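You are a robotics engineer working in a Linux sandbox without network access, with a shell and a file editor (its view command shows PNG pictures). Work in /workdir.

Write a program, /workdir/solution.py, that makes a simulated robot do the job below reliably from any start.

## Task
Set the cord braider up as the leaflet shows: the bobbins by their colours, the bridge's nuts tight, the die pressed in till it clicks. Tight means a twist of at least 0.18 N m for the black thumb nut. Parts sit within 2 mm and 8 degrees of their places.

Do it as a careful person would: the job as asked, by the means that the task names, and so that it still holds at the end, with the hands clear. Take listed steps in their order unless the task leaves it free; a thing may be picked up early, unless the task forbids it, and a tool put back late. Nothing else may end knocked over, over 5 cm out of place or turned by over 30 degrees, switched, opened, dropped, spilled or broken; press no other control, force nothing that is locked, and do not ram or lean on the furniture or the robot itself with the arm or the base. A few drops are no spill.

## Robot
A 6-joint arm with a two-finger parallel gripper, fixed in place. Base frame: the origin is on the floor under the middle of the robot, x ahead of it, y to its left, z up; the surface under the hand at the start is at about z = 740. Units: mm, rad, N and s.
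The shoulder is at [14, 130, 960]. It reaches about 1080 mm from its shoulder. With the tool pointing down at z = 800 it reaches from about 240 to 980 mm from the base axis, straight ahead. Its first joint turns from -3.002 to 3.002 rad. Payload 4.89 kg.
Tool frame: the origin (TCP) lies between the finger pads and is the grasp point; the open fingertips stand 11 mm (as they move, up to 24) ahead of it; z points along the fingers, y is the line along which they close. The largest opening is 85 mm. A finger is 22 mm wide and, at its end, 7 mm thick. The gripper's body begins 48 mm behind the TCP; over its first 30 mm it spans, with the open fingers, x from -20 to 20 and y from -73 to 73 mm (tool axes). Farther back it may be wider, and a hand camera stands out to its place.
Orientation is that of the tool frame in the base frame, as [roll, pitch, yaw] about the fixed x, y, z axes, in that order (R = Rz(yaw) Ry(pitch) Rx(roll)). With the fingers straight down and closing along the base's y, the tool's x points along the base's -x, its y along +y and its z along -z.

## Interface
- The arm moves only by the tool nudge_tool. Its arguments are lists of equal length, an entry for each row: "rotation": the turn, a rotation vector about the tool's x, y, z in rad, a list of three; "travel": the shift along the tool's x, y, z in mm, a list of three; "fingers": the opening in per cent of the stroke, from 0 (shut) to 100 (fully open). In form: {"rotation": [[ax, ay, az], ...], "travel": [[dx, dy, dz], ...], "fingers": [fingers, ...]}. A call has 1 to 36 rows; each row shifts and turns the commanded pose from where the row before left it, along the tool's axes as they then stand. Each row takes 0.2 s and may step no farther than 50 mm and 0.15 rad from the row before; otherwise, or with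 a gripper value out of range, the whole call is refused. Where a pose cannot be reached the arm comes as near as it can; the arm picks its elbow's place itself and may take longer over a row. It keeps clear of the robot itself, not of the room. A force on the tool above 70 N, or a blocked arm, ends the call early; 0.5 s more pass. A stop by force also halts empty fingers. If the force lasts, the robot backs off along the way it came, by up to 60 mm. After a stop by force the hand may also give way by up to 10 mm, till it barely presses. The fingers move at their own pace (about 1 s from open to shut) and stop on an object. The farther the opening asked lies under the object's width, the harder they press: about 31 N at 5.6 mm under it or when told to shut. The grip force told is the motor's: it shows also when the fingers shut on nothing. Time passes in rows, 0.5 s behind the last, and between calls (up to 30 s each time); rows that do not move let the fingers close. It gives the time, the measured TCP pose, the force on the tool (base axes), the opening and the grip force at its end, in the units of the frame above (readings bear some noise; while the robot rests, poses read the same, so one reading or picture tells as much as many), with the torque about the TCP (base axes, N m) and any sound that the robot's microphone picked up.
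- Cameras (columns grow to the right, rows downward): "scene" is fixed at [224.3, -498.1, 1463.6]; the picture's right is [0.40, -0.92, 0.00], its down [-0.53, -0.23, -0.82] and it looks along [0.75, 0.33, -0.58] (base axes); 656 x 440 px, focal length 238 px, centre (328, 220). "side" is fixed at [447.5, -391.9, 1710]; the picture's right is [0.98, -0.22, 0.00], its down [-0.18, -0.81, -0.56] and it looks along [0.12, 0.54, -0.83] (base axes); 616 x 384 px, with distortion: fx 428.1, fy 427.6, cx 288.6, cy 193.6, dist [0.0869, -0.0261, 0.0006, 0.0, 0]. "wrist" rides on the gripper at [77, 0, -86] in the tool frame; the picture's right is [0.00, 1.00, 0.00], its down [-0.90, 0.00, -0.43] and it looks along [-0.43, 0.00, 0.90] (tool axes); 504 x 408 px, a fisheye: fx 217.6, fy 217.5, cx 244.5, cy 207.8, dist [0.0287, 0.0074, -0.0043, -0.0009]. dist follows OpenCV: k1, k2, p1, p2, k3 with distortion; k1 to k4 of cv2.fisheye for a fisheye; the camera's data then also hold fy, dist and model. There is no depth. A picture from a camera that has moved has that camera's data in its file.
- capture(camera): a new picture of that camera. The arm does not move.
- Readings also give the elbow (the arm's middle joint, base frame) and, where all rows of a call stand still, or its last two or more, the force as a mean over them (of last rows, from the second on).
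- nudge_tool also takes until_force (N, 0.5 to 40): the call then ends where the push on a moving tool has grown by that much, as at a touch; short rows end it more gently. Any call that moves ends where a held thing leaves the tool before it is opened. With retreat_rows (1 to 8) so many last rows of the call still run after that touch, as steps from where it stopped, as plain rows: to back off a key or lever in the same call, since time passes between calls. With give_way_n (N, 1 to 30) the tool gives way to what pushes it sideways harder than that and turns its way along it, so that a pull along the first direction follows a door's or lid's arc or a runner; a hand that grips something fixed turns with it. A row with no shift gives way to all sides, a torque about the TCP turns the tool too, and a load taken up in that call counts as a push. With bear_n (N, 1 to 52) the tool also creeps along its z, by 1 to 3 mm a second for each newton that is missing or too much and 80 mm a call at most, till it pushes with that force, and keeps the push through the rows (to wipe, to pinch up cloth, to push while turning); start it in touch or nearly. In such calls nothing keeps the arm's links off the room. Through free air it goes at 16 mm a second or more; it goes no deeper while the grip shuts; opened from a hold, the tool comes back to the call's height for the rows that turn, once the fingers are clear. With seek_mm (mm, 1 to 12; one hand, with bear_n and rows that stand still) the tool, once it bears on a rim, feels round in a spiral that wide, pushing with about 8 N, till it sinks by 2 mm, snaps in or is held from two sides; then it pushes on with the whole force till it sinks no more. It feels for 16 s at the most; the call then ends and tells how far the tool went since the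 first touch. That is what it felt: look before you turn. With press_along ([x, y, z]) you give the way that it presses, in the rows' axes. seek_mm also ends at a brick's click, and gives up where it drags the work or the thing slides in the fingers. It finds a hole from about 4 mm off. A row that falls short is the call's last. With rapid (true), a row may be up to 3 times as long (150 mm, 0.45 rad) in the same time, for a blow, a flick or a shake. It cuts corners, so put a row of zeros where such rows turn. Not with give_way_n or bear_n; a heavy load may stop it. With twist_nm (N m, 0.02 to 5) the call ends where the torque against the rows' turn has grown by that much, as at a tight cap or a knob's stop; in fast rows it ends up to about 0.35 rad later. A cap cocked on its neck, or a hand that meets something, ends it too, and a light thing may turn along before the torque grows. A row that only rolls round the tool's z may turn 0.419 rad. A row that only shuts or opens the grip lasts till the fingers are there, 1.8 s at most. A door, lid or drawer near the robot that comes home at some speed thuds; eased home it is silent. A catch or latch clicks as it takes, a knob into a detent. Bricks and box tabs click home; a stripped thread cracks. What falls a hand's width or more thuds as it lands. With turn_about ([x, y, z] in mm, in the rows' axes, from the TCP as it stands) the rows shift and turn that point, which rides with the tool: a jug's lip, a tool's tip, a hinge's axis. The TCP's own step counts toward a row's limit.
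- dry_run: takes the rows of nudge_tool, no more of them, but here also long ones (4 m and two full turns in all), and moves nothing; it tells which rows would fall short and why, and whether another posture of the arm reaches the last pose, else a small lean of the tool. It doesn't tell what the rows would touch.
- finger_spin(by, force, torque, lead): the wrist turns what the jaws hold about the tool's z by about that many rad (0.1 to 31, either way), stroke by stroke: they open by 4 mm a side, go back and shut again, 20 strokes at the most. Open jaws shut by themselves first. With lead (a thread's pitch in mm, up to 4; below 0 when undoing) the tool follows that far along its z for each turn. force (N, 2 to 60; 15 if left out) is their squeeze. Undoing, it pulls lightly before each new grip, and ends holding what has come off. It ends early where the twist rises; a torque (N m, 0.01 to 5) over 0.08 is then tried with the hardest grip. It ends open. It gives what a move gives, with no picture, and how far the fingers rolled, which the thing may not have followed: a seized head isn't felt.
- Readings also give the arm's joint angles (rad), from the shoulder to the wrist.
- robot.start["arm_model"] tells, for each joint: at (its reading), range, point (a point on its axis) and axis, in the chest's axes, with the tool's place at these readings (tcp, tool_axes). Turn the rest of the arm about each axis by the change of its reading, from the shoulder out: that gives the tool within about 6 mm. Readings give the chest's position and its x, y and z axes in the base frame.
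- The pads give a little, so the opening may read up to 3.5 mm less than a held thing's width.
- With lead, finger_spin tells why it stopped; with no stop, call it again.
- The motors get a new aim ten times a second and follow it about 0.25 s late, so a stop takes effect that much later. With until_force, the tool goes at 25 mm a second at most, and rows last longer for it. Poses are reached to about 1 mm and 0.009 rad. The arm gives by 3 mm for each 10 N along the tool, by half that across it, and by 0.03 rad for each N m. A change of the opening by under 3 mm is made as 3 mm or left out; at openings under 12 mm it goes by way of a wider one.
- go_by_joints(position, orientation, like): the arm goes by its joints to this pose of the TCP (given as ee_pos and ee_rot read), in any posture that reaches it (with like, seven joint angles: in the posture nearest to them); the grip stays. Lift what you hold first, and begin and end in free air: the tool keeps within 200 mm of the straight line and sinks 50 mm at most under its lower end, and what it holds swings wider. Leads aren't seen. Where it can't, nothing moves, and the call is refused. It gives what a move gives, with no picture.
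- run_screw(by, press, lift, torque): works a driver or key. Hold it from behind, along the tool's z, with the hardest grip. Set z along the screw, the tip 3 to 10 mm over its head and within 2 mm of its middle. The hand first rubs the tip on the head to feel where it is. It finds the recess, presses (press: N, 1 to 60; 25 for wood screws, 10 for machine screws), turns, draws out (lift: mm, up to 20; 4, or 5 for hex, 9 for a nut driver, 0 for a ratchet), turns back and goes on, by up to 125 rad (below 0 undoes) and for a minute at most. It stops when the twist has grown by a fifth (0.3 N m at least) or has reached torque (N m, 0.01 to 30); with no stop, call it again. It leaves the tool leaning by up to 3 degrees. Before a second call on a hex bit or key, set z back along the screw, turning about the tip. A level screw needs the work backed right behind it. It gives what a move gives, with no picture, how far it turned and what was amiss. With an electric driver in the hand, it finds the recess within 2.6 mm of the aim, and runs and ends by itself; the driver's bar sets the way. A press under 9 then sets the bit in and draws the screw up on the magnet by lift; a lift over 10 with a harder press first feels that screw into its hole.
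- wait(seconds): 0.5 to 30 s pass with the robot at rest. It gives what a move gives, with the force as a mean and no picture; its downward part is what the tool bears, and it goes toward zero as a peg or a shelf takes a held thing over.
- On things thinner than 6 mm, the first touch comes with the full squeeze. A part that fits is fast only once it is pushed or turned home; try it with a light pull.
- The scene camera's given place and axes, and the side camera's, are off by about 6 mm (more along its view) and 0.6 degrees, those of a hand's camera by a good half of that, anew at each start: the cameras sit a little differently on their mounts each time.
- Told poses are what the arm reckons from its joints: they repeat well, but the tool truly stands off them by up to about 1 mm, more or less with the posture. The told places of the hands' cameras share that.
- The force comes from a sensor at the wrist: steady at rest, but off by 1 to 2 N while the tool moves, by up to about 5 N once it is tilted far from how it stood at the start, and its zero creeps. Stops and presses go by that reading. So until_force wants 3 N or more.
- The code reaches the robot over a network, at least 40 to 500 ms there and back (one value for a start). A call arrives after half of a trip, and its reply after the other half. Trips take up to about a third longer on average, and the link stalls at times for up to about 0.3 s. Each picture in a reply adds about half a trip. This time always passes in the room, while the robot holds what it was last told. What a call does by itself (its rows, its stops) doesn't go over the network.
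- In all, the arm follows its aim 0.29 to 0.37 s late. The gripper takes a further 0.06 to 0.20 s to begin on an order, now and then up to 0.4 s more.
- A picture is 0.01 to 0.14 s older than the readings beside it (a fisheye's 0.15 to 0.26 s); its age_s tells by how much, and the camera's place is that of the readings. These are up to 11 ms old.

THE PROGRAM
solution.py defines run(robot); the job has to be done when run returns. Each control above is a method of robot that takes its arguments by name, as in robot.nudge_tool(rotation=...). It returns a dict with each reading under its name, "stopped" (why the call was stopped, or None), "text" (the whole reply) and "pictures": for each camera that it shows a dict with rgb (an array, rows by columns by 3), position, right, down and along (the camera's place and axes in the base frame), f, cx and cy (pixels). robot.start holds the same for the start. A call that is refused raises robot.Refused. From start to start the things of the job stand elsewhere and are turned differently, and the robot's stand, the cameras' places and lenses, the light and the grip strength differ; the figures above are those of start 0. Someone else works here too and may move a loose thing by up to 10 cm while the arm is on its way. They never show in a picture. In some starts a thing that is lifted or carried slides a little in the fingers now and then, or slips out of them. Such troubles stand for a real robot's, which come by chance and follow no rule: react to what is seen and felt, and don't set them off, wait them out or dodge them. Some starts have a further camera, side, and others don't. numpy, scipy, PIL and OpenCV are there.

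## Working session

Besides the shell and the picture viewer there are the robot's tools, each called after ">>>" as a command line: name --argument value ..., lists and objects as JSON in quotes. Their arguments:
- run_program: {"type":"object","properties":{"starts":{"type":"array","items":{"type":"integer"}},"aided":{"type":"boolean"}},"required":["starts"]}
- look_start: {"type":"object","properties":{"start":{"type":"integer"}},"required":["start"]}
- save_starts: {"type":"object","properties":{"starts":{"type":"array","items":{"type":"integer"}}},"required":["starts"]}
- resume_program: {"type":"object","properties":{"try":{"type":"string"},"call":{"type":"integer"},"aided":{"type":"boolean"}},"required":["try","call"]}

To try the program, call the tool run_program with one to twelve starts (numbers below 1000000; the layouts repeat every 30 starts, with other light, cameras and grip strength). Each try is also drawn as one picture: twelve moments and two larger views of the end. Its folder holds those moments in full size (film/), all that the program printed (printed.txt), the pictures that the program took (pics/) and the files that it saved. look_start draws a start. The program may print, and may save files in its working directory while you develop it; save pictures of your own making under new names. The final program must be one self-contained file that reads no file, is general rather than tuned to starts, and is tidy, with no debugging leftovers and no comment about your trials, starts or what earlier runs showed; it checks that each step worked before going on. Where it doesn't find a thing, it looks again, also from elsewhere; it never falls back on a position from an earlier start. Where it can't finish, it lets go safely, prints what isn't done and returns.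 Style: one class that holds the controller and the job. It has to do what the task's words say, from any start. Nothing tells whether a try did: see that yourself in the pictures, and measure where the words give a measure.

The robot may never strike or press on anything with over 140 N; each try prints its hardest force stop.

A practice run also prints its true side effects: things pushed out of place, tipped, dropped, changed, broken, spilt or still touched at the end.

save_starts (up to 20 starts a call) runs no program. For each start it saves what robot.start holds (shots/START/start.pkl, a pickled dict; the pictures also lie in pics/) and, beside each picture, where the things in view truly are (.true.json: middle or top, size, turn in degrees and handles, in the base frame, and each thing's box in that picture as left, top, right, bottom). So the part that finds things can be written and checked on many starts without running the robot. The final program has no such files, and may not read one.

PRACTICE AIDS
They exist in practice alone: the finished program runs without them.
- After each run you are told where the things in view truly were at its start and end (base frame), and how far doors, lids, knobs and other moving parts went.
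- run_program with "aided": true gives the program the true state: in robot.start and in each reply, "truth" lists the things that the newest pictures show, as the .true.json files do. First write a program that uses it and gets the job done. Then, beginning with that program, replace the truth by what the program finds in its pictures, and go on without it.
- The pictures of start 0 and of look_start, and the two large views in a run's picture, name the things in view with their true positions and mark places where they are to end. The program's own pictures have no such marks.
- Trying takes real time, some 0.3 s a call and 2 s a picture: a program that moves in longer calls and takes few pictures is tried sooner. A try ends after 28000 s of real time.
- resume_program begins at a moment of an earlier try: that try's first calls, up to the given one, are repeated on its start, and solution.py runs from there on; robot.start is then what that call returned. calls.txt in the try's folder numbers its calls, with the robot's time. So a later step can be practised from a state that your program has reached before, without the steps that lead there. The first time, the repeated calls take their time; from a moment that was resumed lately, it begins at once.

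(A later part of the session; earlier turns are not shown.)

```bash
cd /workdir; sed -n 1,400p a_head.py
```

```text
"""Sets the cord braider up as its leaflet shows: bobbins, bridge, thumb nuts, die.

Lengths are in mm and poses are 4 x 4 matrices in the robot's base frame. The bench frame has its
origin on the floor under the braider's middle, x toward the leaflet and y to the left.
"""
import contextlib
import functools
import itertools
import math
from types import SimpleNamespace as Record

import cv2
import numpy as np
from scipy.optimize import least_squares
from scipy.spatial.transform import Rotation

X, Y, Z = np.eye(3)
DOWN = np.diag([-1.0, 1.0, -1.0])

# The braider and its bench.
TABLE, BASE_TOP, DISC, CARRIER_TOP, SPINDLE_TOP = 740.0, 776.0, 780.0, 792.0, 852.0
SHOULDER, STUD_TOP, POST_Y, SPINDLE_RING = 890.0, 912.0, 120.0, 74.0
WALL_Y, NEIGHBOUR_Y, FRONT_X, BRIDGE_REST = 374.0, -350.0, -430.0, 762.0
LEAFLET_LEAN = math.radians(62)
COLOURS = ('scarlet', 'ivory', 'navy', 'lemon')
RESTING_TILTS = dict({colour: (0, 90) for colour in COLOURS}, nut=(0, 40, 90), die=(0, 50, 90))

# Hue as (log red/green, log green/blue) against the grey table, and how far it may stray.
HUES = dict(scarlet=(1.35, -.05, .55, .25), ivory=(.055, .095, .06, .06), navy=(-.08, -.48, .2, .25),
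            lemon=(.14, 1.3, .2, .55), bridge=(1.05, .48, .35, .25), wood=(.18, .32, .1, .13),
            green=(-.22, .06, .12, .1), nut=(0, 0, .12, .14), die=(.03, .04, .06, .08),
            paper=(.04, .07, .06, .07))


# ---------------------------------------------------------------- geometry

def turn(vector):
    """Rotation matrices of rotation vectors."""
    vector = np.asarray(vector, float)
    return Rotation.from_rotvec(vector.reshape(-1, 3)).as_matrix().reshape(vector.shape + (3,))


def frame(position=(0, 0, 0), axes=np.eye(3)):
    """Poses from positions and rotation matrices; both may be stacks."""
    position, axes = np.asarray(position, float), np.asarray(axes, float)
    pose = np.zeros(np.broadcast_shapes(position.shape[:-1], axes.shape[:-2]) + (4, 4))
    pose[..., :3, :3], pose[..., :3, 3], pose[..., 3, 3] = axes, position, 1
    return pose


def shifted(pose, by):
    return frame(pose[..., :3, 3] + by, pose[..., :3, :3])


def carry(pose, points):
    """Points given in a pose's frame, in the outer frame."""
    return np.asarray(points, float) @ np.swapaxes(pose[..., :3, :3], -1, -2) + (
        pose[:3, 3] if pose.ndim == 2 else pose[..., None, :3, 3])


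def unit(vector):
    return vector / (np.linalg.norm(vector, axis=-1, keepdims=True) + 1e-9)


def lean_of(axis):
    """The rotation vector that leans the vertical over to the given axis."""
    return unit(np.cross(Z, axis) + 1e-7 * X) * np.arccos(np.clip(axis[..., 2:], -1, 1))


def tilt_of(pose):
    """Degrees between a pose's z and the vertical."""
    return np.degrees(np.arccos(np.clip(pose[..., 2, 2], -1, 1)))


def lattice(*ranges):
    """All combinations of the given values, one in each row."""
    return np.stack(np.meshgrid(*ranges, indexing='ij'), -1).reshape(-1, len(ranges)).astype(float)


def apart(a, b):
    return float(np.linalg.norm(a[:3, 3] - b[:3, 3]))


# ---------------------------------------------------------------- shapes
# An edge sample holds: point, tangent times length, the normals of its two faces, outward direction.

def circle(radius, z, face, count, hole=False, x=0.0):
    angle = np.arange(count) * 2 * math.pi / count
    radial = np.c_[np.cos(angle), np.sin(angle), 0 * angle]
    flat = np.tile(face * Z, (count, 1))
    step = np.cross(Z, radial) * 2 * math.pi * radius / count
    sides = (flat, -radial) if hole else (radial, radial + flat)
    return np.stack([radial * radius + [x, 0, z], step, flat, *sides], 1)


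def box_edges(size, spacing):
    half, rows = np.array(size) / 2, []
    for along, a, b in ((X, Y, Z), (Y, Z, X), (Z, X, Y)):
        length = 2 * half @ along
        count = math.ceil(length / spacing) + 2 if length > 10 else 0
        for i, j, k in itertools.product(range(count), (-1, 1), (-1, 1)):
            point = along * length * ((i + .5) / count - .5) + (j * a + k * b) * half
            rows.append([point, along * length / count, j * a, k * b, j * a + k * b])
    return np.array(rows)


def turned_shape(steps, bore, rim):
    """A turned part of cylinders (radius, low end, high end), the one it is held by first."""
    low, high = min(s[1] for s in steps), max(s[2] for s in steps)
    edges = [circle(rim, high, 1, 24), circle(rim, steps[0][1], -1, 24),
             circle(bore, high, 1, 10, True), circle(bore, low, -1, 10, True)]
    edges += [circle(r, a, -1, 14) for r, a, _ in steps[1:]]
    walls = [(r, a + (b - a) * (i + .5) / n, (b - a) / n, side) for r, a, b in steps
             for n in [2 + int((b - a) / 8)] for i in range(n) for side in (-1, 1)]
    return Record(edges=np.concatenate(edges), walls=np.array(walls), steps=steps, radius=rim,
                  bore=bore, low=low, high=high)


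def flat_shape(size, spacing, holes=()):
    edges = [box_edges(size, spacing)]
    edges += [circle(r, face * size[2] / 2, face, 12, True, x) for x, r in holes for face in (1, -1)]
    return Record(edges=np.concatenate(edges), walls=None, size=size, low=-size[2] / 2, high=size[2] / 2)


BOBBIN = turned_shape([(14, -28, 28)], 4.5, 15)
SHAPES = dict(
    {colour: BOBBIN for colour in COLOURS},
    nut=turned_shape([(13, -2, 7), (7, -7, -2)], 3.5, 13),
    die=turned_shape([(11, -3, 9), (6, -9, -3)], 2.5, 11),
    bridge=flat_shape((264, 24, 8), 12, [(-POST_Y, 3.8), (0, 6), (POST_Y, 3.8)]),
    bobbin_board=flat_shape((255, 116, 8), 20),
    bridge_board=flat_shape((280, 100, 8), 20),
    leaflet=flat_shape((300, 420, .5), 20),
    plan=flat_shape((69, 84, .1), 8, [(0, 32)]))
PAINT = dict(bobbin_board='wood', bridge_board='wood', leaflet='paper', plan='green')


def reach_down(kind, poses):
    """How far a turned part's lowest point lies under its middle."""
    shape, up = SHAPES[kind], poses[..., 2, 2]
    side = np.sqrt(np.maximum(1 - up ** 2, 0))
    steps = [(shape.radius, *shape.steps[0][1:])] + shape.steps[1:]
    return np.max([r * side - z * up for r, *ends in steps for z in ends], 0)


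def fingertip(opening):
    """How far the fingertips stand ahead of the TCP."""
    return 24 - 13.5 * (max(opening - 15, 0) / 70) ** 2


def hand_boxes(opening):
    """The gripper as boxes (lowest corner, highest corner) in the tool frame."""
    tip, pad = fingertip(opening), opening / 2
    links = 66 + 8 * (opening / 85) ** 3
    half = np.array([[(-11, pad, tip - 38), (11, pad + 7, tip)],
                     [(-11, pad + 7, tip - 38), (11, pad + 13, tip - 6)],
                     [(-14, pad, tip - 60), (14, pad + 31, tip - 38)],
                     [(-20, 0, -105), (20, links, tip - 58)]])
    return np.concatenate([half, np.sort(half * [1, -1, 1], 1)])


# ---------------------------------------------------------------- pictures

def lens(view, rays):
    """Pixels of rays given in the camera's axes."""
    x, y, z = np.moveaxis(rays, -1, 0)
    r = np.sqrt(x * x + y * y) + 1e-6
    k = view.dist
    if view.fisheye:
        t = np.arctan2(r, z)
        t2 = np.minimum(t * t, 2.5)
        gain = t * (1 + t2 * (k[0] + t2 * (k[1] + t2 * (k[2] + t2 * k[3])))) / r
    else:
        z = np.maximum(z, .2 * r)
        t2 = np.minimum((r / z) ** 2, 1.2)
        gain = (1 + t2 * (k[0] + t2 * k[1])) / z
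    return np.stack([view.cx + view.f * gain * x, view.cy + view.fy * gain * y], -1).astype(np.float32)


def project(view, points):
    return lens(view, (points - view.pose[:3, 3]) @ view.pose[:3, :3])


def sample(image, pixels):
    """The image's values at pixels of shape (rows, columns, 2); zero outside it."""
    return cv2.remap(image, pixels, None, cv2.INTER_LINEAR)


def make_view(picture):
    pose = frame(picture['position'], np.c_[picture['right'], picture['down'], picture['along']])
    rgb = np.asarray(picture['rgb'], np.float32)
    return Record(rgb=rgb, told=pose, pose=pose, f=picture['f'], fy=picture.get('fy', picture['f']),
                  cx=picture['cx'], cy=picture['cy'], fisheye=picture.get('model') == 'fisheye',
                  dist=[float(k) for k in picture.get('dist', [0] * 4)],
                  clear=np.ones(rgb.shape[:2], np.float32), layers={})


def mask_hand(view, tool, opening):
    """Marks what lies outside the fisheye's circle or behind the gripper."""
    lit = cv2.morphologyEx((view.rgb.max(2) > 12).astype(np.uint8), cv2.MORPH_OPEN, np.ones((3, 3)))
    clear = np.zeros_like(lit)
    cv2.fillConvexPoly(clear, cv2.convexHull(cv2.findNonZero(lit)), 1)
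    clear = cv2.erode(clear, np.ones((13, 13)), borderValue=0)
    for low, high in hand_boxes(opening):
        corners = lattice(*np.linspace(low - .7, high + .7, 4).T)
        outline = cv2.convexHull(project(view, carry(tool, corners)).round().astype(np.int32))
        cv2.fillConvexPoly(clear, outline, 0)
    view.clear = clear.astype(np.float32)


def shaded(view, spheres, point=None):
    """A view without what the spheres (x, y, z, r) cover; with a point, only those in front of it count."""
    eye, clear = view.pose[:3, 3], view.clear.copy()
    ranges = np.linalg.norm(spheres[:, :3] - eye, axis=1)
    front = ranges < (np.inf if point is None else np.linalg.norm(point - eye))
    for pixel, radius in zip(project(view, spheres[front, :3]), spheres[front, 3] * view.f / ranges[front]):
        cv2.circle(clear, (int(pixel[0] * 4), int(pixel[1] * 4)), int(radius * 4.4 + 4), 0, -1, shift=2)
    balance(view)
    return Record(**dict(vars(view), clear=clear))


def balance(view):
    """The picture in units of the table's grey, and its brightness against the surroundings."""
    if 'grey' not in view.layers:
        logs = np.log(view.rgb[(view.clear > 0) & (view.rgb.min(2) > 45)][::7] + 4)
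        hues = logs - logs.mean(1, keepdims=True)
        cast = np.median(hues, 0) if getattr(view, 'cast', None) is None else view.cast
        for width in (.08, .04, .03):
            plain = np.abs(hues - cast).max(1) < width
            cast = np.median(hues[plain], 0) if plain.any() else cast
        level = np.median(logs[plain].mean(1)) if plain.any() else logs.mean()
        grey = ((view.rgb + 4) / np.exp(cast + level)).astype(np.float32)
        light = np.where(view.clear > 0, grey[..., :2].mean(2), 1)
        around = cv2.medianBlur(np.clip(light[::2, ::2] * 100, 1, 255).astype(np.uint8), 41)
        view.layers['grey'] = grey
        view.layers['light'] = np.log(light * 100 / cv2.resize(around, light.shape[::-1]))
    return view.layers['grey'], view.layers['light']


def likeness(view, paint):
    """For each pixel, from 0 to 1, how much it looks like the given paint."""
    if view.layers.get('paint') != paint:
        grey, light = balance(view)
        logs = np.log(cv2.GaussianBlur(grey, (0, 0), .8))
        rg, gb, rg_width, gb_width = HUES[paint]
        off = (((logs[..., 0] - logs[..., 1] - rg) / rg_width) ** 2
               + ((logs[..., 1] - logs[..., 2] - gb) / gb_width) ** 2)
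        like = 1 / (1 + off ** 2)
        if paint == 'nut':
            like *= np.clip((-light - .2) / .3, 0, 1)
        if paint == 'die':
            like *= np.clip((light + .02) / .2, 0, 1)
        view.layers.update(paint=paint, like=like.astype(np.float32))
    return view.layers['like']


def blurred(view, paint, pixels):
    """The balanced picture and its likeness to a paint, smoothed for edges so many pixels wide."""
    if view.layers.get('blur') != (paint, pixels):
        stack = np.dstack([balance(view)[0], likeness(view, paint)])
        view.layers.update(blur=(paint, pixels), stack=cv2.GaussianBlur(stack, (0, 0), .55 * pixels))
    return view.layers['stack']


def outline(shape, eye):
    """Edge points seen from eyes (in the shape's frame): sight lines, normals, lengths, silhouette flags."""
    edges = np.broadcast_to(shape.edges, (len(eye),) + shape.edges.shape)
    if shape.walls is not None:
        radius, z, length, side = shape.walls.T
        spread = np.arccos(np.minimum(radius / (np.hypot(eye[:, :1], eye[:, 1:2]) + 1e-6), 1))
        angle = np.arctan2(eye[:, 1:2], eye[:, :1]) + side * spread
        radial = np.stack([np.cos(angle), np.sin(angle), 0 * angle], -1)
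        toward = np.broadcast_to(eye[:, None], radial.shape)
        walls = [radial * radius[:, None] + np.outer(z, Z), 0 * radial + np.outer(length, Z),
                 toward, -toward, radial]
        edges = np.concatenate([edges, np.stack(walls, 2)], 1)
    point, step, face_a, face_b, outward = np.moveaxis(edges.astype(np.float32), 2, 0)
    sight = unit(point - eye[:, None].astype(np.float32))
    a, b = np.einsum('nki,nki->nk', sight, face_a) < 0, np.einsum('nki,nki->nk', sight, face_b) < 0
    seen = a | b
    if shape.walls is not None:
        under = shape.steps[0][1] - point[..., 2]
        hit = point[..., :2] + sight[..., :2] * (under / np.minimum(sight[..., 2], -1e-3))[..., None]
        seen &= ~((under > .1) & (np.hypot(hit[..., 0], hit[..., 1]) < shape.radius))
    normal = np.cross(step, sight)
    length = np.linalg.norm(normal, axis=-1)
    normal *= (np.sign(np.einsum('nki,nki->nk', normal, outward)) / (length + 1e-6))[..., None]
    hole = np.einsum('nki,nki->nk', face_a, face_b) > .9
    return sight, normal, length * seen, (a != b) | hole


def evidence(view, kind, poses, width):
    """For each pose, the outline's length in view and how much of it the picture bears out."""
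    axes = poses[:, :3, :3]
    eye = np.einsum('nji,nj->ni', axes, view.pose[:3, 3] - poses[:, :3, 3])
    sight, normal, length, silhouette = outline(SHAPES[kind], eye)
    pixels = max(1, round(width * view.f / np.linalg.norm(eye[0])))
    stack = blurred(view, PAINT.get(kind, kind), pixels)
    to_camera = (np.swapaxes(axes, 1, 2) @ view.pose[:3, :3]).astype(np.float32)
    sight, normal = sight @ to_camera, normal @ to_camera * (pixels / view.f)
    inner, outer = lens(view, sight - normal), lens(view, sight + normal)
    length = length * sample(view.clear, inner) * sample(view.clear, outer)
    inner, outer = sample(stack, inner), sample(stack, outer)
    contrast = np.linalg.norm(inner[..., :3] - outer[..., :3], axis=-1)
    edge = contrast / (contrast + .2)
    paint = np.where(silhouette, inner[..., 3] - outer[..., 3], (inner[..., 3] + outer[..., 3] - 2) / 4)
    return length.sum(1), (length * (edge + .5 * paint)).sum(1)


def merit(views, kind, poses, width):
    total = 0
    for view in views:
        length, borne = evidence(view, kind, poses, width)
        total = total + borne - .58 * length
    return total


def support(views, kind, pose):
    """How well the pictures bear one pose out: about 0.1 for nothing there, over 0.4 for a match."""
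    length, borne = np.sum([evidence(view, kind, pose[None], .5) for view in views], 0)[:, 0]
    return float(borne / (length + 20))


def freedom(shifts=(), turns=()):
    """The ways in which a fit may move a pose; each vector's length is the first spread."""
    return np.array([np.r_[s, 0, 0, 0] for s in shifts] + [np.r_[0, 0, 0, t] for t in turns], float)


def refine(views, kind, pose, ways, widths=(3, 1.5, .5)):
    """Moves a pose along the given ways till its outline fits the pictures; gives it with its merit."""
    random = np.random.default_rng(0)
    mean, spread = np.zeros(len(ways)), np.eye(len(ways))

    def poses_at(amounts):
        twist = amounts @ ways
        return frame(pose[:3, 3] + twist[:, :3], turn(twist[:, 3:]) @ pose[:3, :3])

    for width in widths:
        for _ in range(4):
            amounts = random.multivariate_normal(mean, spread, 20 * len(ways))
            amounts[0] = mean
            best = amounts[np.argsort(-merit(views, kind, poses_at(amounts), width))[:3 * len(ways)]]
            spread = .35 * spread + .65 * (best - mean).T @ (best - mean) / len(best)
            mean = best.mean(0)
    poses = poses_at(mean[None])
    return poses[0], float(merit(views, kind, poses, widths[-1])[0])


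def paint_map(views, paint, points, blur=1.0):
    """The mean likeness to a paint at points (rows, columns, 3) over the views that show them well."""
    total, count = 0, .3
    for view in views:
        pixels, rays = project(view, points), points - view.pose[:3, 3]
        weight = sample(view.clear, pixels) * np.minimum(-unit(rays)[..., 2] / .8, 1) ** 4
        total = total + weight * sample(cv2.GaussianBlur(likeness(view, paint), (0, 0), blur), pixels)
        count = count + weight
    return (total / count).astype(np.float32)


def find_rectangle(image, pitch, size, hole=0.0):
    """Score, place (mm from the map's first cell) and turn of a rectangle in a map of rows along x."""
    cells = np.arange(-int(math.hypot(*size) / 2 / pitch) - 8, int(math.hypot(*size) / 2 / pitch) + 9) * pitch
    x, y = np.meshgrid(cells, cells, indexing='ij')
    best = (-1.0, None, None)
    for angle in np.radians(np.arange(0, 180, 4)):
        beyond = np.maximum(abs(x * math.cos(angle) + y * math.sin(angle)) - size[0] / 2,
                            abs(y * math.cos(angle) - x * math.sin(angle)) - size[1] / 2)
        inside = (beyond < 0) & (np.hypot(x, y) >= hole)
        outside = (beyond > 8) & (beyond < 30) | (np.hypot(x, y) < hole - 10)
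        scores = cv2.filter2D(image, -1, (inside / inside.sum() - outside / outside.sum()).astype(np.float32),
                              borderType=cv2.BORDER_CONSTANT)
        cell = np.unravel_index(scores.argmax(), scores.shape)
        if scores[cell] > best[0]:
            best = float(scores[cell]), np.array(cell) * pitch, angle
    return best


def best_views(views, point, count):
    """The nearest views that show a point and its surroundings."""
    around = point + lattice((-12, 12), (-12, 12), (0,))[None]
    ranks = []
    for view in views:
        ray = point - view.pose[:3, 3]
        shown = sample(view.clear, project(view, around)).mean()
        ranks.append(np.linalg.norm(ray) * (2 + unit(ray)[2]) / max(shown, .01) if shown > .4 else np.inf)
    return [views[i] for i in np.argsort(ranks)[:count] if ranks[i] < np.inf]


def axis_choices(kind):
    """Leans that cover all ways in which a turned part can lie."""
    leans = [np.zeros(3)]
    for tilt in np.radians(np.arange(22.5, 91 if kind in COLOURS else 181, 22.5)):
        count = max(1, round(14 * math.sin(tilt)))
        leans += [tilt * turn(Z * 2 * math.pi * i / count) @ X for i in range(count)]
    return turn(leans)


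def faces_met(shape, eye, rays):
    """Which face of a turned part each ray meets, as weights: each step's end and wall, then the bore."""
    nearest = np.full(rays.shape[:2], np.inf)
```

```bash
cd /workdir; sed -n 400,760p a_head.py
```

```text
    nearest = np.full(rays.shape[:2], np.inf)
    weights = np.zeros(rays.shape[:2] + (4 * len(shape.steps) + 1,), np.float32)
    square, half = (rays[..., :2] ** 2).sum(-1) + 1e-9, rays[..., :2] @ eye[:2]
    for index, (radius, *ends) in enumerate(shape.steps):
        low, high = np.sort((np.reshape(ends, (2, 1, 1)) - eye[2]) / (rays[..., 2] + 1e-9), 0)
        root = np.sqrt(np.maximum(half ** 2 - square * (eye[:2] @ eye[:2] - radius ** 2), 0))
        enter = np.maximum(low, (-half - root) / square)
        hit = (enter < np.minimum(high, (root - half) / square)) & (enter < nearest)
        x, y, _ = (eye + rays[hit] * enter[hit, None]).T
        wall, bore = enter[hit] > low[hit], np.hypot(x, y) < shape.bore
        nearest[hit], weights[hit] = enter[hit], 0
        weights[hit, 4 * index:4 * index + 4] = np.c_[~wall & ~bore, wall, wall * x / radius, wall * y / radius]
        weights[hit, -1] = bore
    return weights, np.isfinite(nearest)


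def shading_misfit(view, kind, pose):
    """How much of the light and shade within a turned part's outline its faces leave unexplained."""
    eye, steps = view.pose[:3, 3], np.arange(-20, 20.1, .5)
    facing = frame(pose[:3, 3], turn(lean_of(unit(eye - pose[:3, 3]))))
    points = carry(facing, lattice(steps, steps, [0])).reshape(len(steps), -1, 3)
    pixels, blur = project(view, points), 1.9 * apart(view.pose, pose) / view.f
    weights, hit = faces_met(SHAPES[kind], carry(np.linalg.inv(pose), eye), (points - eye) @ pose[:3, :3])
    inside = cv2.GaussianBlur(hit * sample(view.clear, pixels), (0, 0), blur) > .98
    if not inside.any():
        return 0.0
    light = sample(view.rgb, pixels).mean(-1)[inside]
    terms = np.c_[cv2.GaussianBlur(weights, (0, 0), blur)[inside], np.argwhere(inside) / len(steps) - .5]
    return float(((light - terms @ np.linalg.lstsq(terms, light, rcond=.01)[0]) ** 2).sum() / (light.mean() + 4) ** 2)


def fit_part(views, kind, near, tries):
    """Pose of a turned part whose middle lies within about 10 mm of a point, from so many first guesses."""
    size = 5.0 if kind in COLOURS else 3.0
    for _ in range(2):
        poses = frame(near + size * lattice((-1, 0, 1), (-1, 0, 1), (-1, 0, 1)), axis_choices(kind)[:, None])
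        poses[..., 2, 3] = np.maximum(poses[..., 2, 3], TABLE + reach_down(kind, poses))
        merits = np.array([merit(views, kind, row, .8 * size) for row in poses])
        seeds = poses[np.arange(len(poses)), merits.argmax(1)]
        ranked = seeds[np.argsort(-merits.max(1))]
        near = ranked[:8, :3, 3].mean(0)
    upright, score = refine(views, kind, seeds[0], freedom(.6 * size * np.eye(3)))
    fits, tried = [(upright, score + .02 * sum(evidence(view, kind, upright[None], .5)[0][0] for view in views))], []
    for seed in ranked:
        if len(tried) < tries and all(seed[:3, 2] @ axis < .8 for axis in tried):
            tried.append(seed[:3, 2])
            fits.append(refine(views, kind, seed, freedom(.5 * size * np.eye(3), .17 * seed[:3, :2].T)))
    poses = np.array([pose for pose, _ in fits])
    sunk = np.maximum(TABLE + reach_down(kind, poses) - poses[:, 2, 3], 0)
    best = np.argmax([score - 30 * max(depth - 3, 0) - sum(shading_misfit(view, kind, pose) for view in views
                                                           if kind not in COLOURS)
                      for (pose, score), depth in zip(fits, sunk)])
    return shifted(poses[best], Z * sunk[best])


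def fit_bridge(views, points):
    """Pose of the bridge from points that look like its paint."""
    random, size = np.random.default_rng(0), SHAPES['bridge'].size
    starts, ends = points[random.integers(len(points), size=(2, 200))]
    rays = points - starts[:, None]
    near = np.linalg.norm(np.cross(rays, unit(ends - starts + .1)[:, None]), axis=-1) < 15
    points = points[near[near.sum(1).argmax()]]
    along = np.linalg.svd(points - points.mean(0), full_matrices=False)[2][0]
    across = unit(np.cross(Z, along))
    pose = frame(points.mean(0), np.c_[along, across, np.cross(along, across)])
    slides, rises, rolls = lattice(np.arange(-60, 61, 6), (-6, -3, 0, 3), np.radians(np.arange(-60, 91, 30))).T
    seeds = pose @ frame(np.outer(slides, X) + np.outer(rises, Z), turn(np.outer(rolls, X)))
    seed = seeds[merit(views, 'bridge', seeds, size[2] / 2).argmax()]
    x, y, z = seed[:3, :3].T
    ways = freedom([3 * x, 2 * y, 2 * z], [.15 * x, .02 * y, .02 * z])
    pose = refine(views, 'bridge', seed, ways, (3, 2, 1, .5))[0]
    rest = min(BRIDGE_REST, TABLE + size[2] / 2, key=lambda height: abs(height - pose[2, 3]))
    level = frame(np.r_[pose[:2, 3], rest], turn(Z * math.atan2(pose[1, 0], pose[0, 0])))
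    level = refine(views, 'bridge', level, freedom([2 * X, 2 * Y], [.01 * Z]), (2, 1, .5))[0]
    return level if support(views, 'bridge', level) > support(views, 'bridge', pose) - .08 else pose


def edge_places(image, pixels, normals, reach, is_line=False):
    """Where along each normal the picture steps down, or shows a dark line; and which ones are clear."""
    steps = np.arange(-reach - 2, reach + 2.01, .25)
    cut = cv2.remap(image, (pixels[:, None] + steps[:, None] * normals[:, None]).astype(np.float32),
                    None, cv2.INTER_CUBIC)
    line = 2 * (np.minimum(cut[:, 2:-14], cut[:, 14:-2]) - cut[:, 8:-8])
    strength = np.where(np.reshape(is_line, (-1, 1)), line, cut[:, 5:-11] - cut[:, 11:-5])
    top = np.clip(strength.argmax(1), 1, strength.shape[1] - 2)
    a, b, c = (strength[np.arange(len(top)), top + i] for i in (-1, 0, 1))
    offset = steps[8:-8][top] + .25 * np.clip((a - c) / (2 * (a - 2 * b + c) - 1e-9), -1, 1)
    return pixels + offset[:, None] * normals, (b > 12) & (b >= a) & (b >= c)


def trace(view, image, marks, pose, reach):
    """Measures marks (points, tangents, darker sides, line flags), given in a pose, in a picture."""
    points, tangents, darker, is_line = marks
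    pixels, along, aside = (project(view, carry(pose, points + d)) for d in (0, tangents, darker))
    normals = unit(along - pixels)[:, ::-1] * [-1, 1]
    normals *= np.sign(((aside - pixels) * normals).sum(1))[:, None]
    places, good = edge_places(image, pixels, normals, reach, is_line)
    return points[good], places[good], normals[good]


def disc_marks():
    """The rim of the braider's disc and the crests of its two wavy tracks."""
    angles = np.radians(np.arange(0, 360, 2.0))
    crests = angles[abs(np.cos(4 * angles)) > .8]

    def points(ahead):
        a, c = angles + ahead, crests + ahead
        radius = np.r_[105 + 0 * a, SPINDLE_RING + 20 * np.cos(4 * c), SPINDLE_RING - 20 * np.cos(4 * c)]
        return radius[:, None] * np.c_[np.cos(np.r_[a, c, c]), np.sin(np.r_[a, c, c]), 0 * radius]

    here = points(0)
    return here, unit(points(1e-3) - here), unit(here), np.arange(len(here)) >= len(angles)


def pad_marks():
    """Three edges of each rubber pad of the open gripper, in the tool frame."""
    lines = [((-11, 42.8, -22), (-11, 42.8, 5), Y), ((-8, 42.8, 10.6), (8, 42.8, 10.6), -Z),
             ((11, 44.35, -22), (11, 44.35, 6), -Y)]
    rows = np.array([[point * side, unit(np.subtract(b, a)) * side, darker * side]
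                     for a, b, darker in lines for side in ([1, 1, 1], [1, -1, 1])
                     for point in np.linspace(a, b, 10)])
    return rows[:, 0], rows[:, 1], rows[:, 2], np.zeros(len(rows), bool)


def lock_disc(view, disc, reach, degrees):
    """Score and pose of the disc's pattern near a guessed pose."""
    pitch = 1.5
    outer, inner = int((115 + reach) / pitch), int(112 / pitch)
    cells = np.arange(-outer, outer + 1) * pitch
    pixels = project(view, carry(disc, lattice(cells, cells, [0]))).reshape(len(cells), -1, 2)
    image = cv2.remap(np.log(view.rgb.mean(2) + 10), pixels, None, cv2.INTER_LINEAR,
                      borderMode=cv2.BORDER_REPLICATE)
    image = np.clip(cv2.GaussianBlur(image, (0, 0), 3) - image, -.15, .3)
    cells = np.arange(-inner, inner + 1) * pitch
    radius, angle = np.hypot(cells[:, None], cells), np.arctan2(cells, cells[:, None])
    best = (-1.0, disc)
    for yaw in np.radians(np.arange(-degrees, degrees + .1, 2)):
        track = abs(abs(radius - SPINDLE_RING) - 20 * abs(np.cos(4 * (angle - yaw)))) < 2
        pattern = cv2.GaussianBlur((.6 * track + .3 * (radius > 105)).astype(np.float32), (0, 0), .8)
        scores = cv2.matchTemplate(image, pattern - cv2.GaussianBlur(pattern, (0, 0), 3), cv2.TM_CCOEFF_NORMED)
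        cell = np.unravel_index(scores.argmax(), scores.shape)
        if scores[cell] > best[0]:
            best = float(scores[cell]), disc @ frame(np.r_[np.array(cell) - outer + inner, 0] * pitch, turn(Z * yaw))
    return best


def calibrate(views, disc):
    """Fits the disc's pose and the wrist camera's true seat; also gives the misfit in pixels."""
    marks, pads = disc_marks(), pad_marks()
    locks = [(view, *lock_disc(view, disc, 18, 2)) for view in views]
    locks = [lock for lock in locks if lock[1] > .55 * max(lock[1] for lock in locks)]
    used = [view for view, _, _ in locks]
    traces = [trace(view, view.rgb[..., 0], marks, pose, 2.5) for view, _, pose in locks]
    hand = np.median([view.rgb[..., 1] for view in views], 0).astype(np.float32)
    pad_traces = []

    def unpack(x):
        mount = frame(x[4:7], turn(x[7:] / 200))
        for view in views:
            view.pose = view.told @ mount
        return disc @ frame(x[:3], turn(Z * x[3] / 100)), mount

    def misfit(x):
        pose = unpack(x)[0]
        sets = [(v, pose, t) for v, t in zip(used, traces)] + [(views[0], views[0].tool, t) for t in pad_traces]
        errors = [((project(view, carry(p, points)) - places) * normals).sum(1)
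                  for view, p, (points, places, normals) in sets]
        return np.concatenate(errors + [x[4:] * .05, [pose[2, 3] - DISC]])

    def slopes(x):
        return np.stack([misfit(x + .1 * e) - misfit(x - .1 * e) for e in np.eye(10)], 1) / .2

    x = np.zeros(10)
    for reach in (2.5, 1.5, 1.25, 1.25):
        fit = least_squares(misfit, x, slopes, loss='soft_l1', f_scale=.25)
        x = fit.x
        pose, mount = unpack(x)
        traces = [trace(view, view.rgb[..., 0], marks, pose, reach) for view in used]
        pad_traces = [trace(views[0], hand, pads, views[0].tool, 2 * reach)] * 3
    return pose, mount, float(np.median(abs(fit.fun))) if len(used) >= 4 else math.inf


# ---------------------------------------------------------------- arm and obstacles

def block(pose, low, high, is_round=False):
    low, high = np.array(low, float), np.array(high, float)
    return Record(pose=pose @ frame((low + high) / 2), half=(high - low) / 2, is_round=is_round)


def rod(pose, radius, low, high, x=0.0, y=0.0):
    return block(pose, (x - radius, y - radius, low), (x + radius, y + radius, high), True)


def solids_of(kind, pose):
    shape = SHAPES[kind]
    if shape.walls is None:
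        return [block(pose, -np.array(shape.size) / 2, np.array(shape.size) / 2)]
    return [rod(pose, shape.radius, shape.low, shape.high)]


def gaps(centres, radii, solids, horizon=25.0):
    """For spheres of shape (poses, count), each pose's least gap to the solids, up to a horizon."""
    least = np.full(len(centres), horizon)
    low, high = centres.min(0) - radii[:, None], centres.max(0) + radii[:, None]
    for solid in solids:
        middle, extent = solid.pose[:3, 3], abs(solid.pose[:3, :3]) @ solid.half + horizon
        near = ((low < middle + extent) & (high > middle - extent)).all(1)
        if near.any():
            x, y, z = np.moveaxis(abs((centres[:, near] - middle) @ solid.pose[:3, :3]), -1, 0)
            if solid.is_round:
                out = np.stack([np.hypot(x, y) - solid.half[0], z - solid.half[2]])
            else:
                out = np.stack([x, y, z]) - solid.half[:, None, None]
            gap = np.sqrt((np.maximum(out, 0) ** 2).sum(0)) + np.minimum(out.max(0), 0) - radii[near]
            least = np.minimum(least, gap.min(1))
    return least


def box_spheres(low, high, radius, margin):
    """Spheres (x, y, z, r) that fill a box, with its corners."""
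    low, high = np.array(low, float), np.array(high, float)
    radius = min(radius, (high - low).min() / 2)
    counts = np.ceil((high - low - 2 * radius) / (1.6 * radius)).astype(int) + 1
    inner = lattice(*(np.linspace(a + radius, b - radius, n) for a, b, n in zip(low, high, counts)))
    corners = lattice(*zip(low, high))
    return np.r_[np.c_[inner, np.full(len(inner), radius + margin)], np.c_[corners, np.full(8, margin)]]


def spheres_of(solids):
    """Spheres (x, y, z, r) that fill the solids."""
    sets = [(solid.pose, box_spheres(-solid.half, solid.half, 15, 0)[:-8]) for solid in solids]
    return np.concatenate([np.c_[carry(pose, spheres[:, :3]), spheres[:, 3]] for pose, spheres in sets])


@functools.lru_cache
def hand_spheres(opening):
    """The gripper and its camera as spheres in the tool frame, each with its safety margin."""
    tip, pad = fingertip(opening), opening / 2
    inner, outer = np.array([0, pad + 7.7, tip - 44.5]), np.array([0, pad + 25.7, tip - 51])
    swing = math.asin(37 / 57.5) - math.asin((pad - 5.5) / 57.5) - .12
    pivot = np.array([0, 30.6, -84])
    knuckle = pivot + 31.7 * np.array([0, math.cos(swing), math.sin(swing)])
    links = [((0, 13.2, -78), inner, 20), (inner, outer, 14), (outer, knuckle, 14), (knuckle, pivot, 14)]
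    half = np.concatenate(
        [box_spheres(*box, 3.5, .5) for box in hand_boxes(opening)[:2]]
        + [np.c_[np.linspace(a, b, 7) + x * X, np.full(7, 9.0)] for a, b, width in links
           for x in np.linspace(6 - width, width - 6, width // 5)])
    return np.concatenate([half, half * (1, -1, 1, 1), box_spheres((-20, -30, -85), (20, 30, -50), 14, 1),
                           box_spheres((-58, -18, -124), (-30, 18, -87), 14, 3),
                           box_spheres((30, -15, -120), (96, 15, -84), 15, 3),
                           [(0, 0, z, 45) for z in (-115, -135, -160, -185, -210, -235)], [(0, 0, -268, 50)]])


@functools.lru_cache
def arm_spheres():
    """Wrist and forearm as spheres: how far each lies along the four ways of a posture, and its radius."""
    rows = [(134, k, 0, 0, 45) for k in (-112, -80, -50, -20, 12)] + [(k, 0, 0, 0, 45) for k in (100, 75)]
    rows += [(134 + 20 * math.cos(a), 35, 20 * math.sin(a), 0, 25) for a in np.radians(np.arange(0, 360, 45))]
    return np.array(rows + [(7.5, 0, 0, k, 63) for k in range(-8, 390, 25)])


def posture(tools, shoulder):
    """For tool poses: base and roll joint angles, spare reach, the forearm's end and the ways from it."""
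    ahead = tools[:, :3, 2]
    wrist = tools[:, :3, 3] - 242 * ahead - shoulder
    swing = np.arctan2(wrist[:, 1], wrist[:, 0]) - np.arcsin(134 / np.maximum(np.hypot(*wrist.T[:2]), 135))
    side = np.c_[-np.sin(swing), np.cos(swing), 0 * swing]
    offset = unit(np.cross(side, ahead))
    roll = np.arctan2((np.cross(offset, tools[:, :3, 0]) * ahead).sum(1), (offset * tools[:, :3, 0]).sum(1))
    end = wrist + 100 * offset - 134 * side
    span = np.linalg.norm(end, axis=1, keepdims=True)
    along = (425 ** 2 - 392 ** 2 + span ** 2) / (2 * span)
    elbow = unit(end) * along + np.cross(unit(end), side) * np.sqrt(np.maximum(425 ** 2 - along ** 2, 0))
    spare = np.minimum(814 - span[:, 0], (end * np.cross(side, Z)).sum(1) - 170)
    ways = np.stack([side, offset, np.cross(side, offset), unit(elbow - end)], 1)
    return Record(swing=swing, roll=roll, spare=spare, end=end + shoulder, ways=ways)


def between(start, goal, shoulder, via=()):
    """Tool poses, a row apart, from one pose by some points to another, rolling as the wrist allows."""
    ends = np.array([start, goal])
    leans = lean_of(-ends[:, :3, 2])
    level = turn(-leans) @ ends[:, :3, :3] @ DOWN
    yaws, arm = np.arctan2(level[:, 1, 0], level[:, 0, 0]), posture(ends, shoulder)
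    wanted = (arm.swing[1] - arm.swing[0]) - (arm.roll[1] - arm.roll[0])
    yaw = wanted + (yaws[1] - yaws[0] - wanted + math.pi) % (2 * math.pi) - math.pi
    lean = leans[1] - leans[0]
    points = np.array([start[:3, 3], *via, goal[:3, 3]])
    lengths = np.r_[0, np.cumsum(np.linalg.norm(np.diff(points, axis=0), axis=1) + 1e-6)]
    count = math.ceil(max(lengths[-1] / 40, (np.linalg.norm(lean) + abs(yaw)) / .14))
    share = np.arange(1, count + 1)[:, None] / count
    return frame(np.hstack([np.interp(share * lengths[-1], lengths, column) for column in points.T]),
                 turn(leans[0] + share * lean) @ turn(Z * (yaws[0] + share * yaw)) @ DOWN)


def backed(tools, distance):
    return shifted(tools, -distance * tools[..., :3, 2])


def kinship(tools, other):
    """For each tool pose, from 0 to 1, how nearly it grasps as another does."""
    off = ((tools - other)[:, :3] ** 2).sum(1)
    return np.exp(-off[:, 3] / 15 ** 2 - off[:, 2] / .2 ** 2 - (1 - (tools[:, :3, 1] @ other[:3, 1]) ** 2) / .3 ** 2)


# Each family of grips holds: tool poses in the part's frame, their costs, the tilt in degrees at
# which each sets the part down, whether it can seat the part, and the width between the fingers.

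def side_grips(kind, step):
    """Grips across a turned part's axis: at a height on it, with the fingertips a depth beyond and set aside.

    Shallow grips only fetch a far bobbin; grips with the pads' corners only turn an upturned part over.
    """
    shape, bobbin = SHAPES[kind], kind in COLOURS
    middle = sum(shape.steps[0][1:]) / 2
    if bobbin:
        holds = [(14, 12, 0, 0), (14, 5, 0, 1), (0, 12, 0, 1.5), (0, 5, 0, 2.5), (22, 6, 0, 3), (8, 2, 0, 5),
                 (20, 0, 0, 8), (14, -7, 0, 10)]
    else:
        holds = [(middle, 6, 0, 0)] * (kind == 'nut') + [(middle, 4, 0, 1), (middle, 2.5, 0, 2), (middle, 1, 0, 4)]
        holds += [(middle - 1, depth, aside, 9 - depth) for depth in (3.5, 2) for aside in (-7, 7)]
    spins, pitches, which = lattice(np.arange(0, 360, 2 * step), np.arange(-180, 180, step), range(len(holds))).T
    heights, depths, asides, costs = np.array(holds)[which.astype(int)].T
    axes = turn(np.outer(np.radians(spins), Z)) @ turn(np.outer(np.radians(pitches), Y)) @ DOWN
    ends = np.where(bobbin & (abs(pitches) > 90), -1, 1)
    grips = frame(np.outer(ends * heights, Z), axes) @ frame(np.c_[asides, 0 * asides, depths - fingertip(2 * shape.radius)])
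    pitches, tilts = np.where(ends < 0, 180 - abs(pitches), abs(pitches)), np.full(len(grips), 180.0)
    for tilt in RESTING_TILTS[kind][::-1]:
        lean, rest = np.radians(abs(pitches - tilt)), frame(axes=turn(Y * math.radians(tilt)))
        corner = reach_down(kind, rest) + heights * rest[2, 2] - depths * np.cos(lean) - 11 * np.sin(lean)
        tilts[(lean < math.radians(66 if bobbin else 53)) & (corner > 1.2)] = tilt
    tilts[(asides != 0) & (pitches < 148)] = 90
    costs = costs + np.where(tilts > 0, 10 + tilts / 5, 0) + (pitches / 35) ** 2
    costs[(depths <= 0) & ((pitches < 20) | (pitches > 45)) | (asides != 0) & (pitches < 115)] = math.inf
    return Record(grips=grips, costs=costs, tilts=np.minimum(tilts, 90), width=2 * shape.radius,
                  seats=(tilts == 0) & (depths > 0 if bobbin else pitches < 1))


def end_grips():
    """Grips on a lying bobbin's two ends."""
    width = BOBBIN.high - BOBBIN.low
    spins, rolls, depths = lattice((0, math.pi), np.radians(np.arange(-180, 180, 5)), (9, 5, 1, -3)).T
    axes = turn(np.outer(rolls, Z)) @ turn(X * math.pi / 2) @ turn(np.outer(spins, Z))
    return Record(grips=frame((depths - fingertip(width))[:, None] * axes[:, :, 2], axes), costs=(9 - depths) / 3,
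                  tilts=np.full(len(axes), 90), width=width, seats=np.zeros(len(axes), bool))


def bridge_grips():
    """Grips across the bridge's middle, best leaning so that the camera sees one end."""
    width = SHAPES['bridge'].size[1]
    spins, pitches, depths = lattice((0, math.pi), np.radians(np.arange(-45, 46, 2.5)), (7.5, 6, 4.5, 3, 2, 0)).T
    axes = turn(np.outer(spins, Z)) @ turn(np.outer(pitches, Y)) @ DOWN
    return Record(grips=frame((depths - fingertip(width))[:, None] * axes[:, :, 2], axes), width=width,
                  costs=5 * abs(pitches - .3) + (7.5 - depths) / 1.5, tilts=0 * spins, seats=np.ones(len(axes), bool))
```

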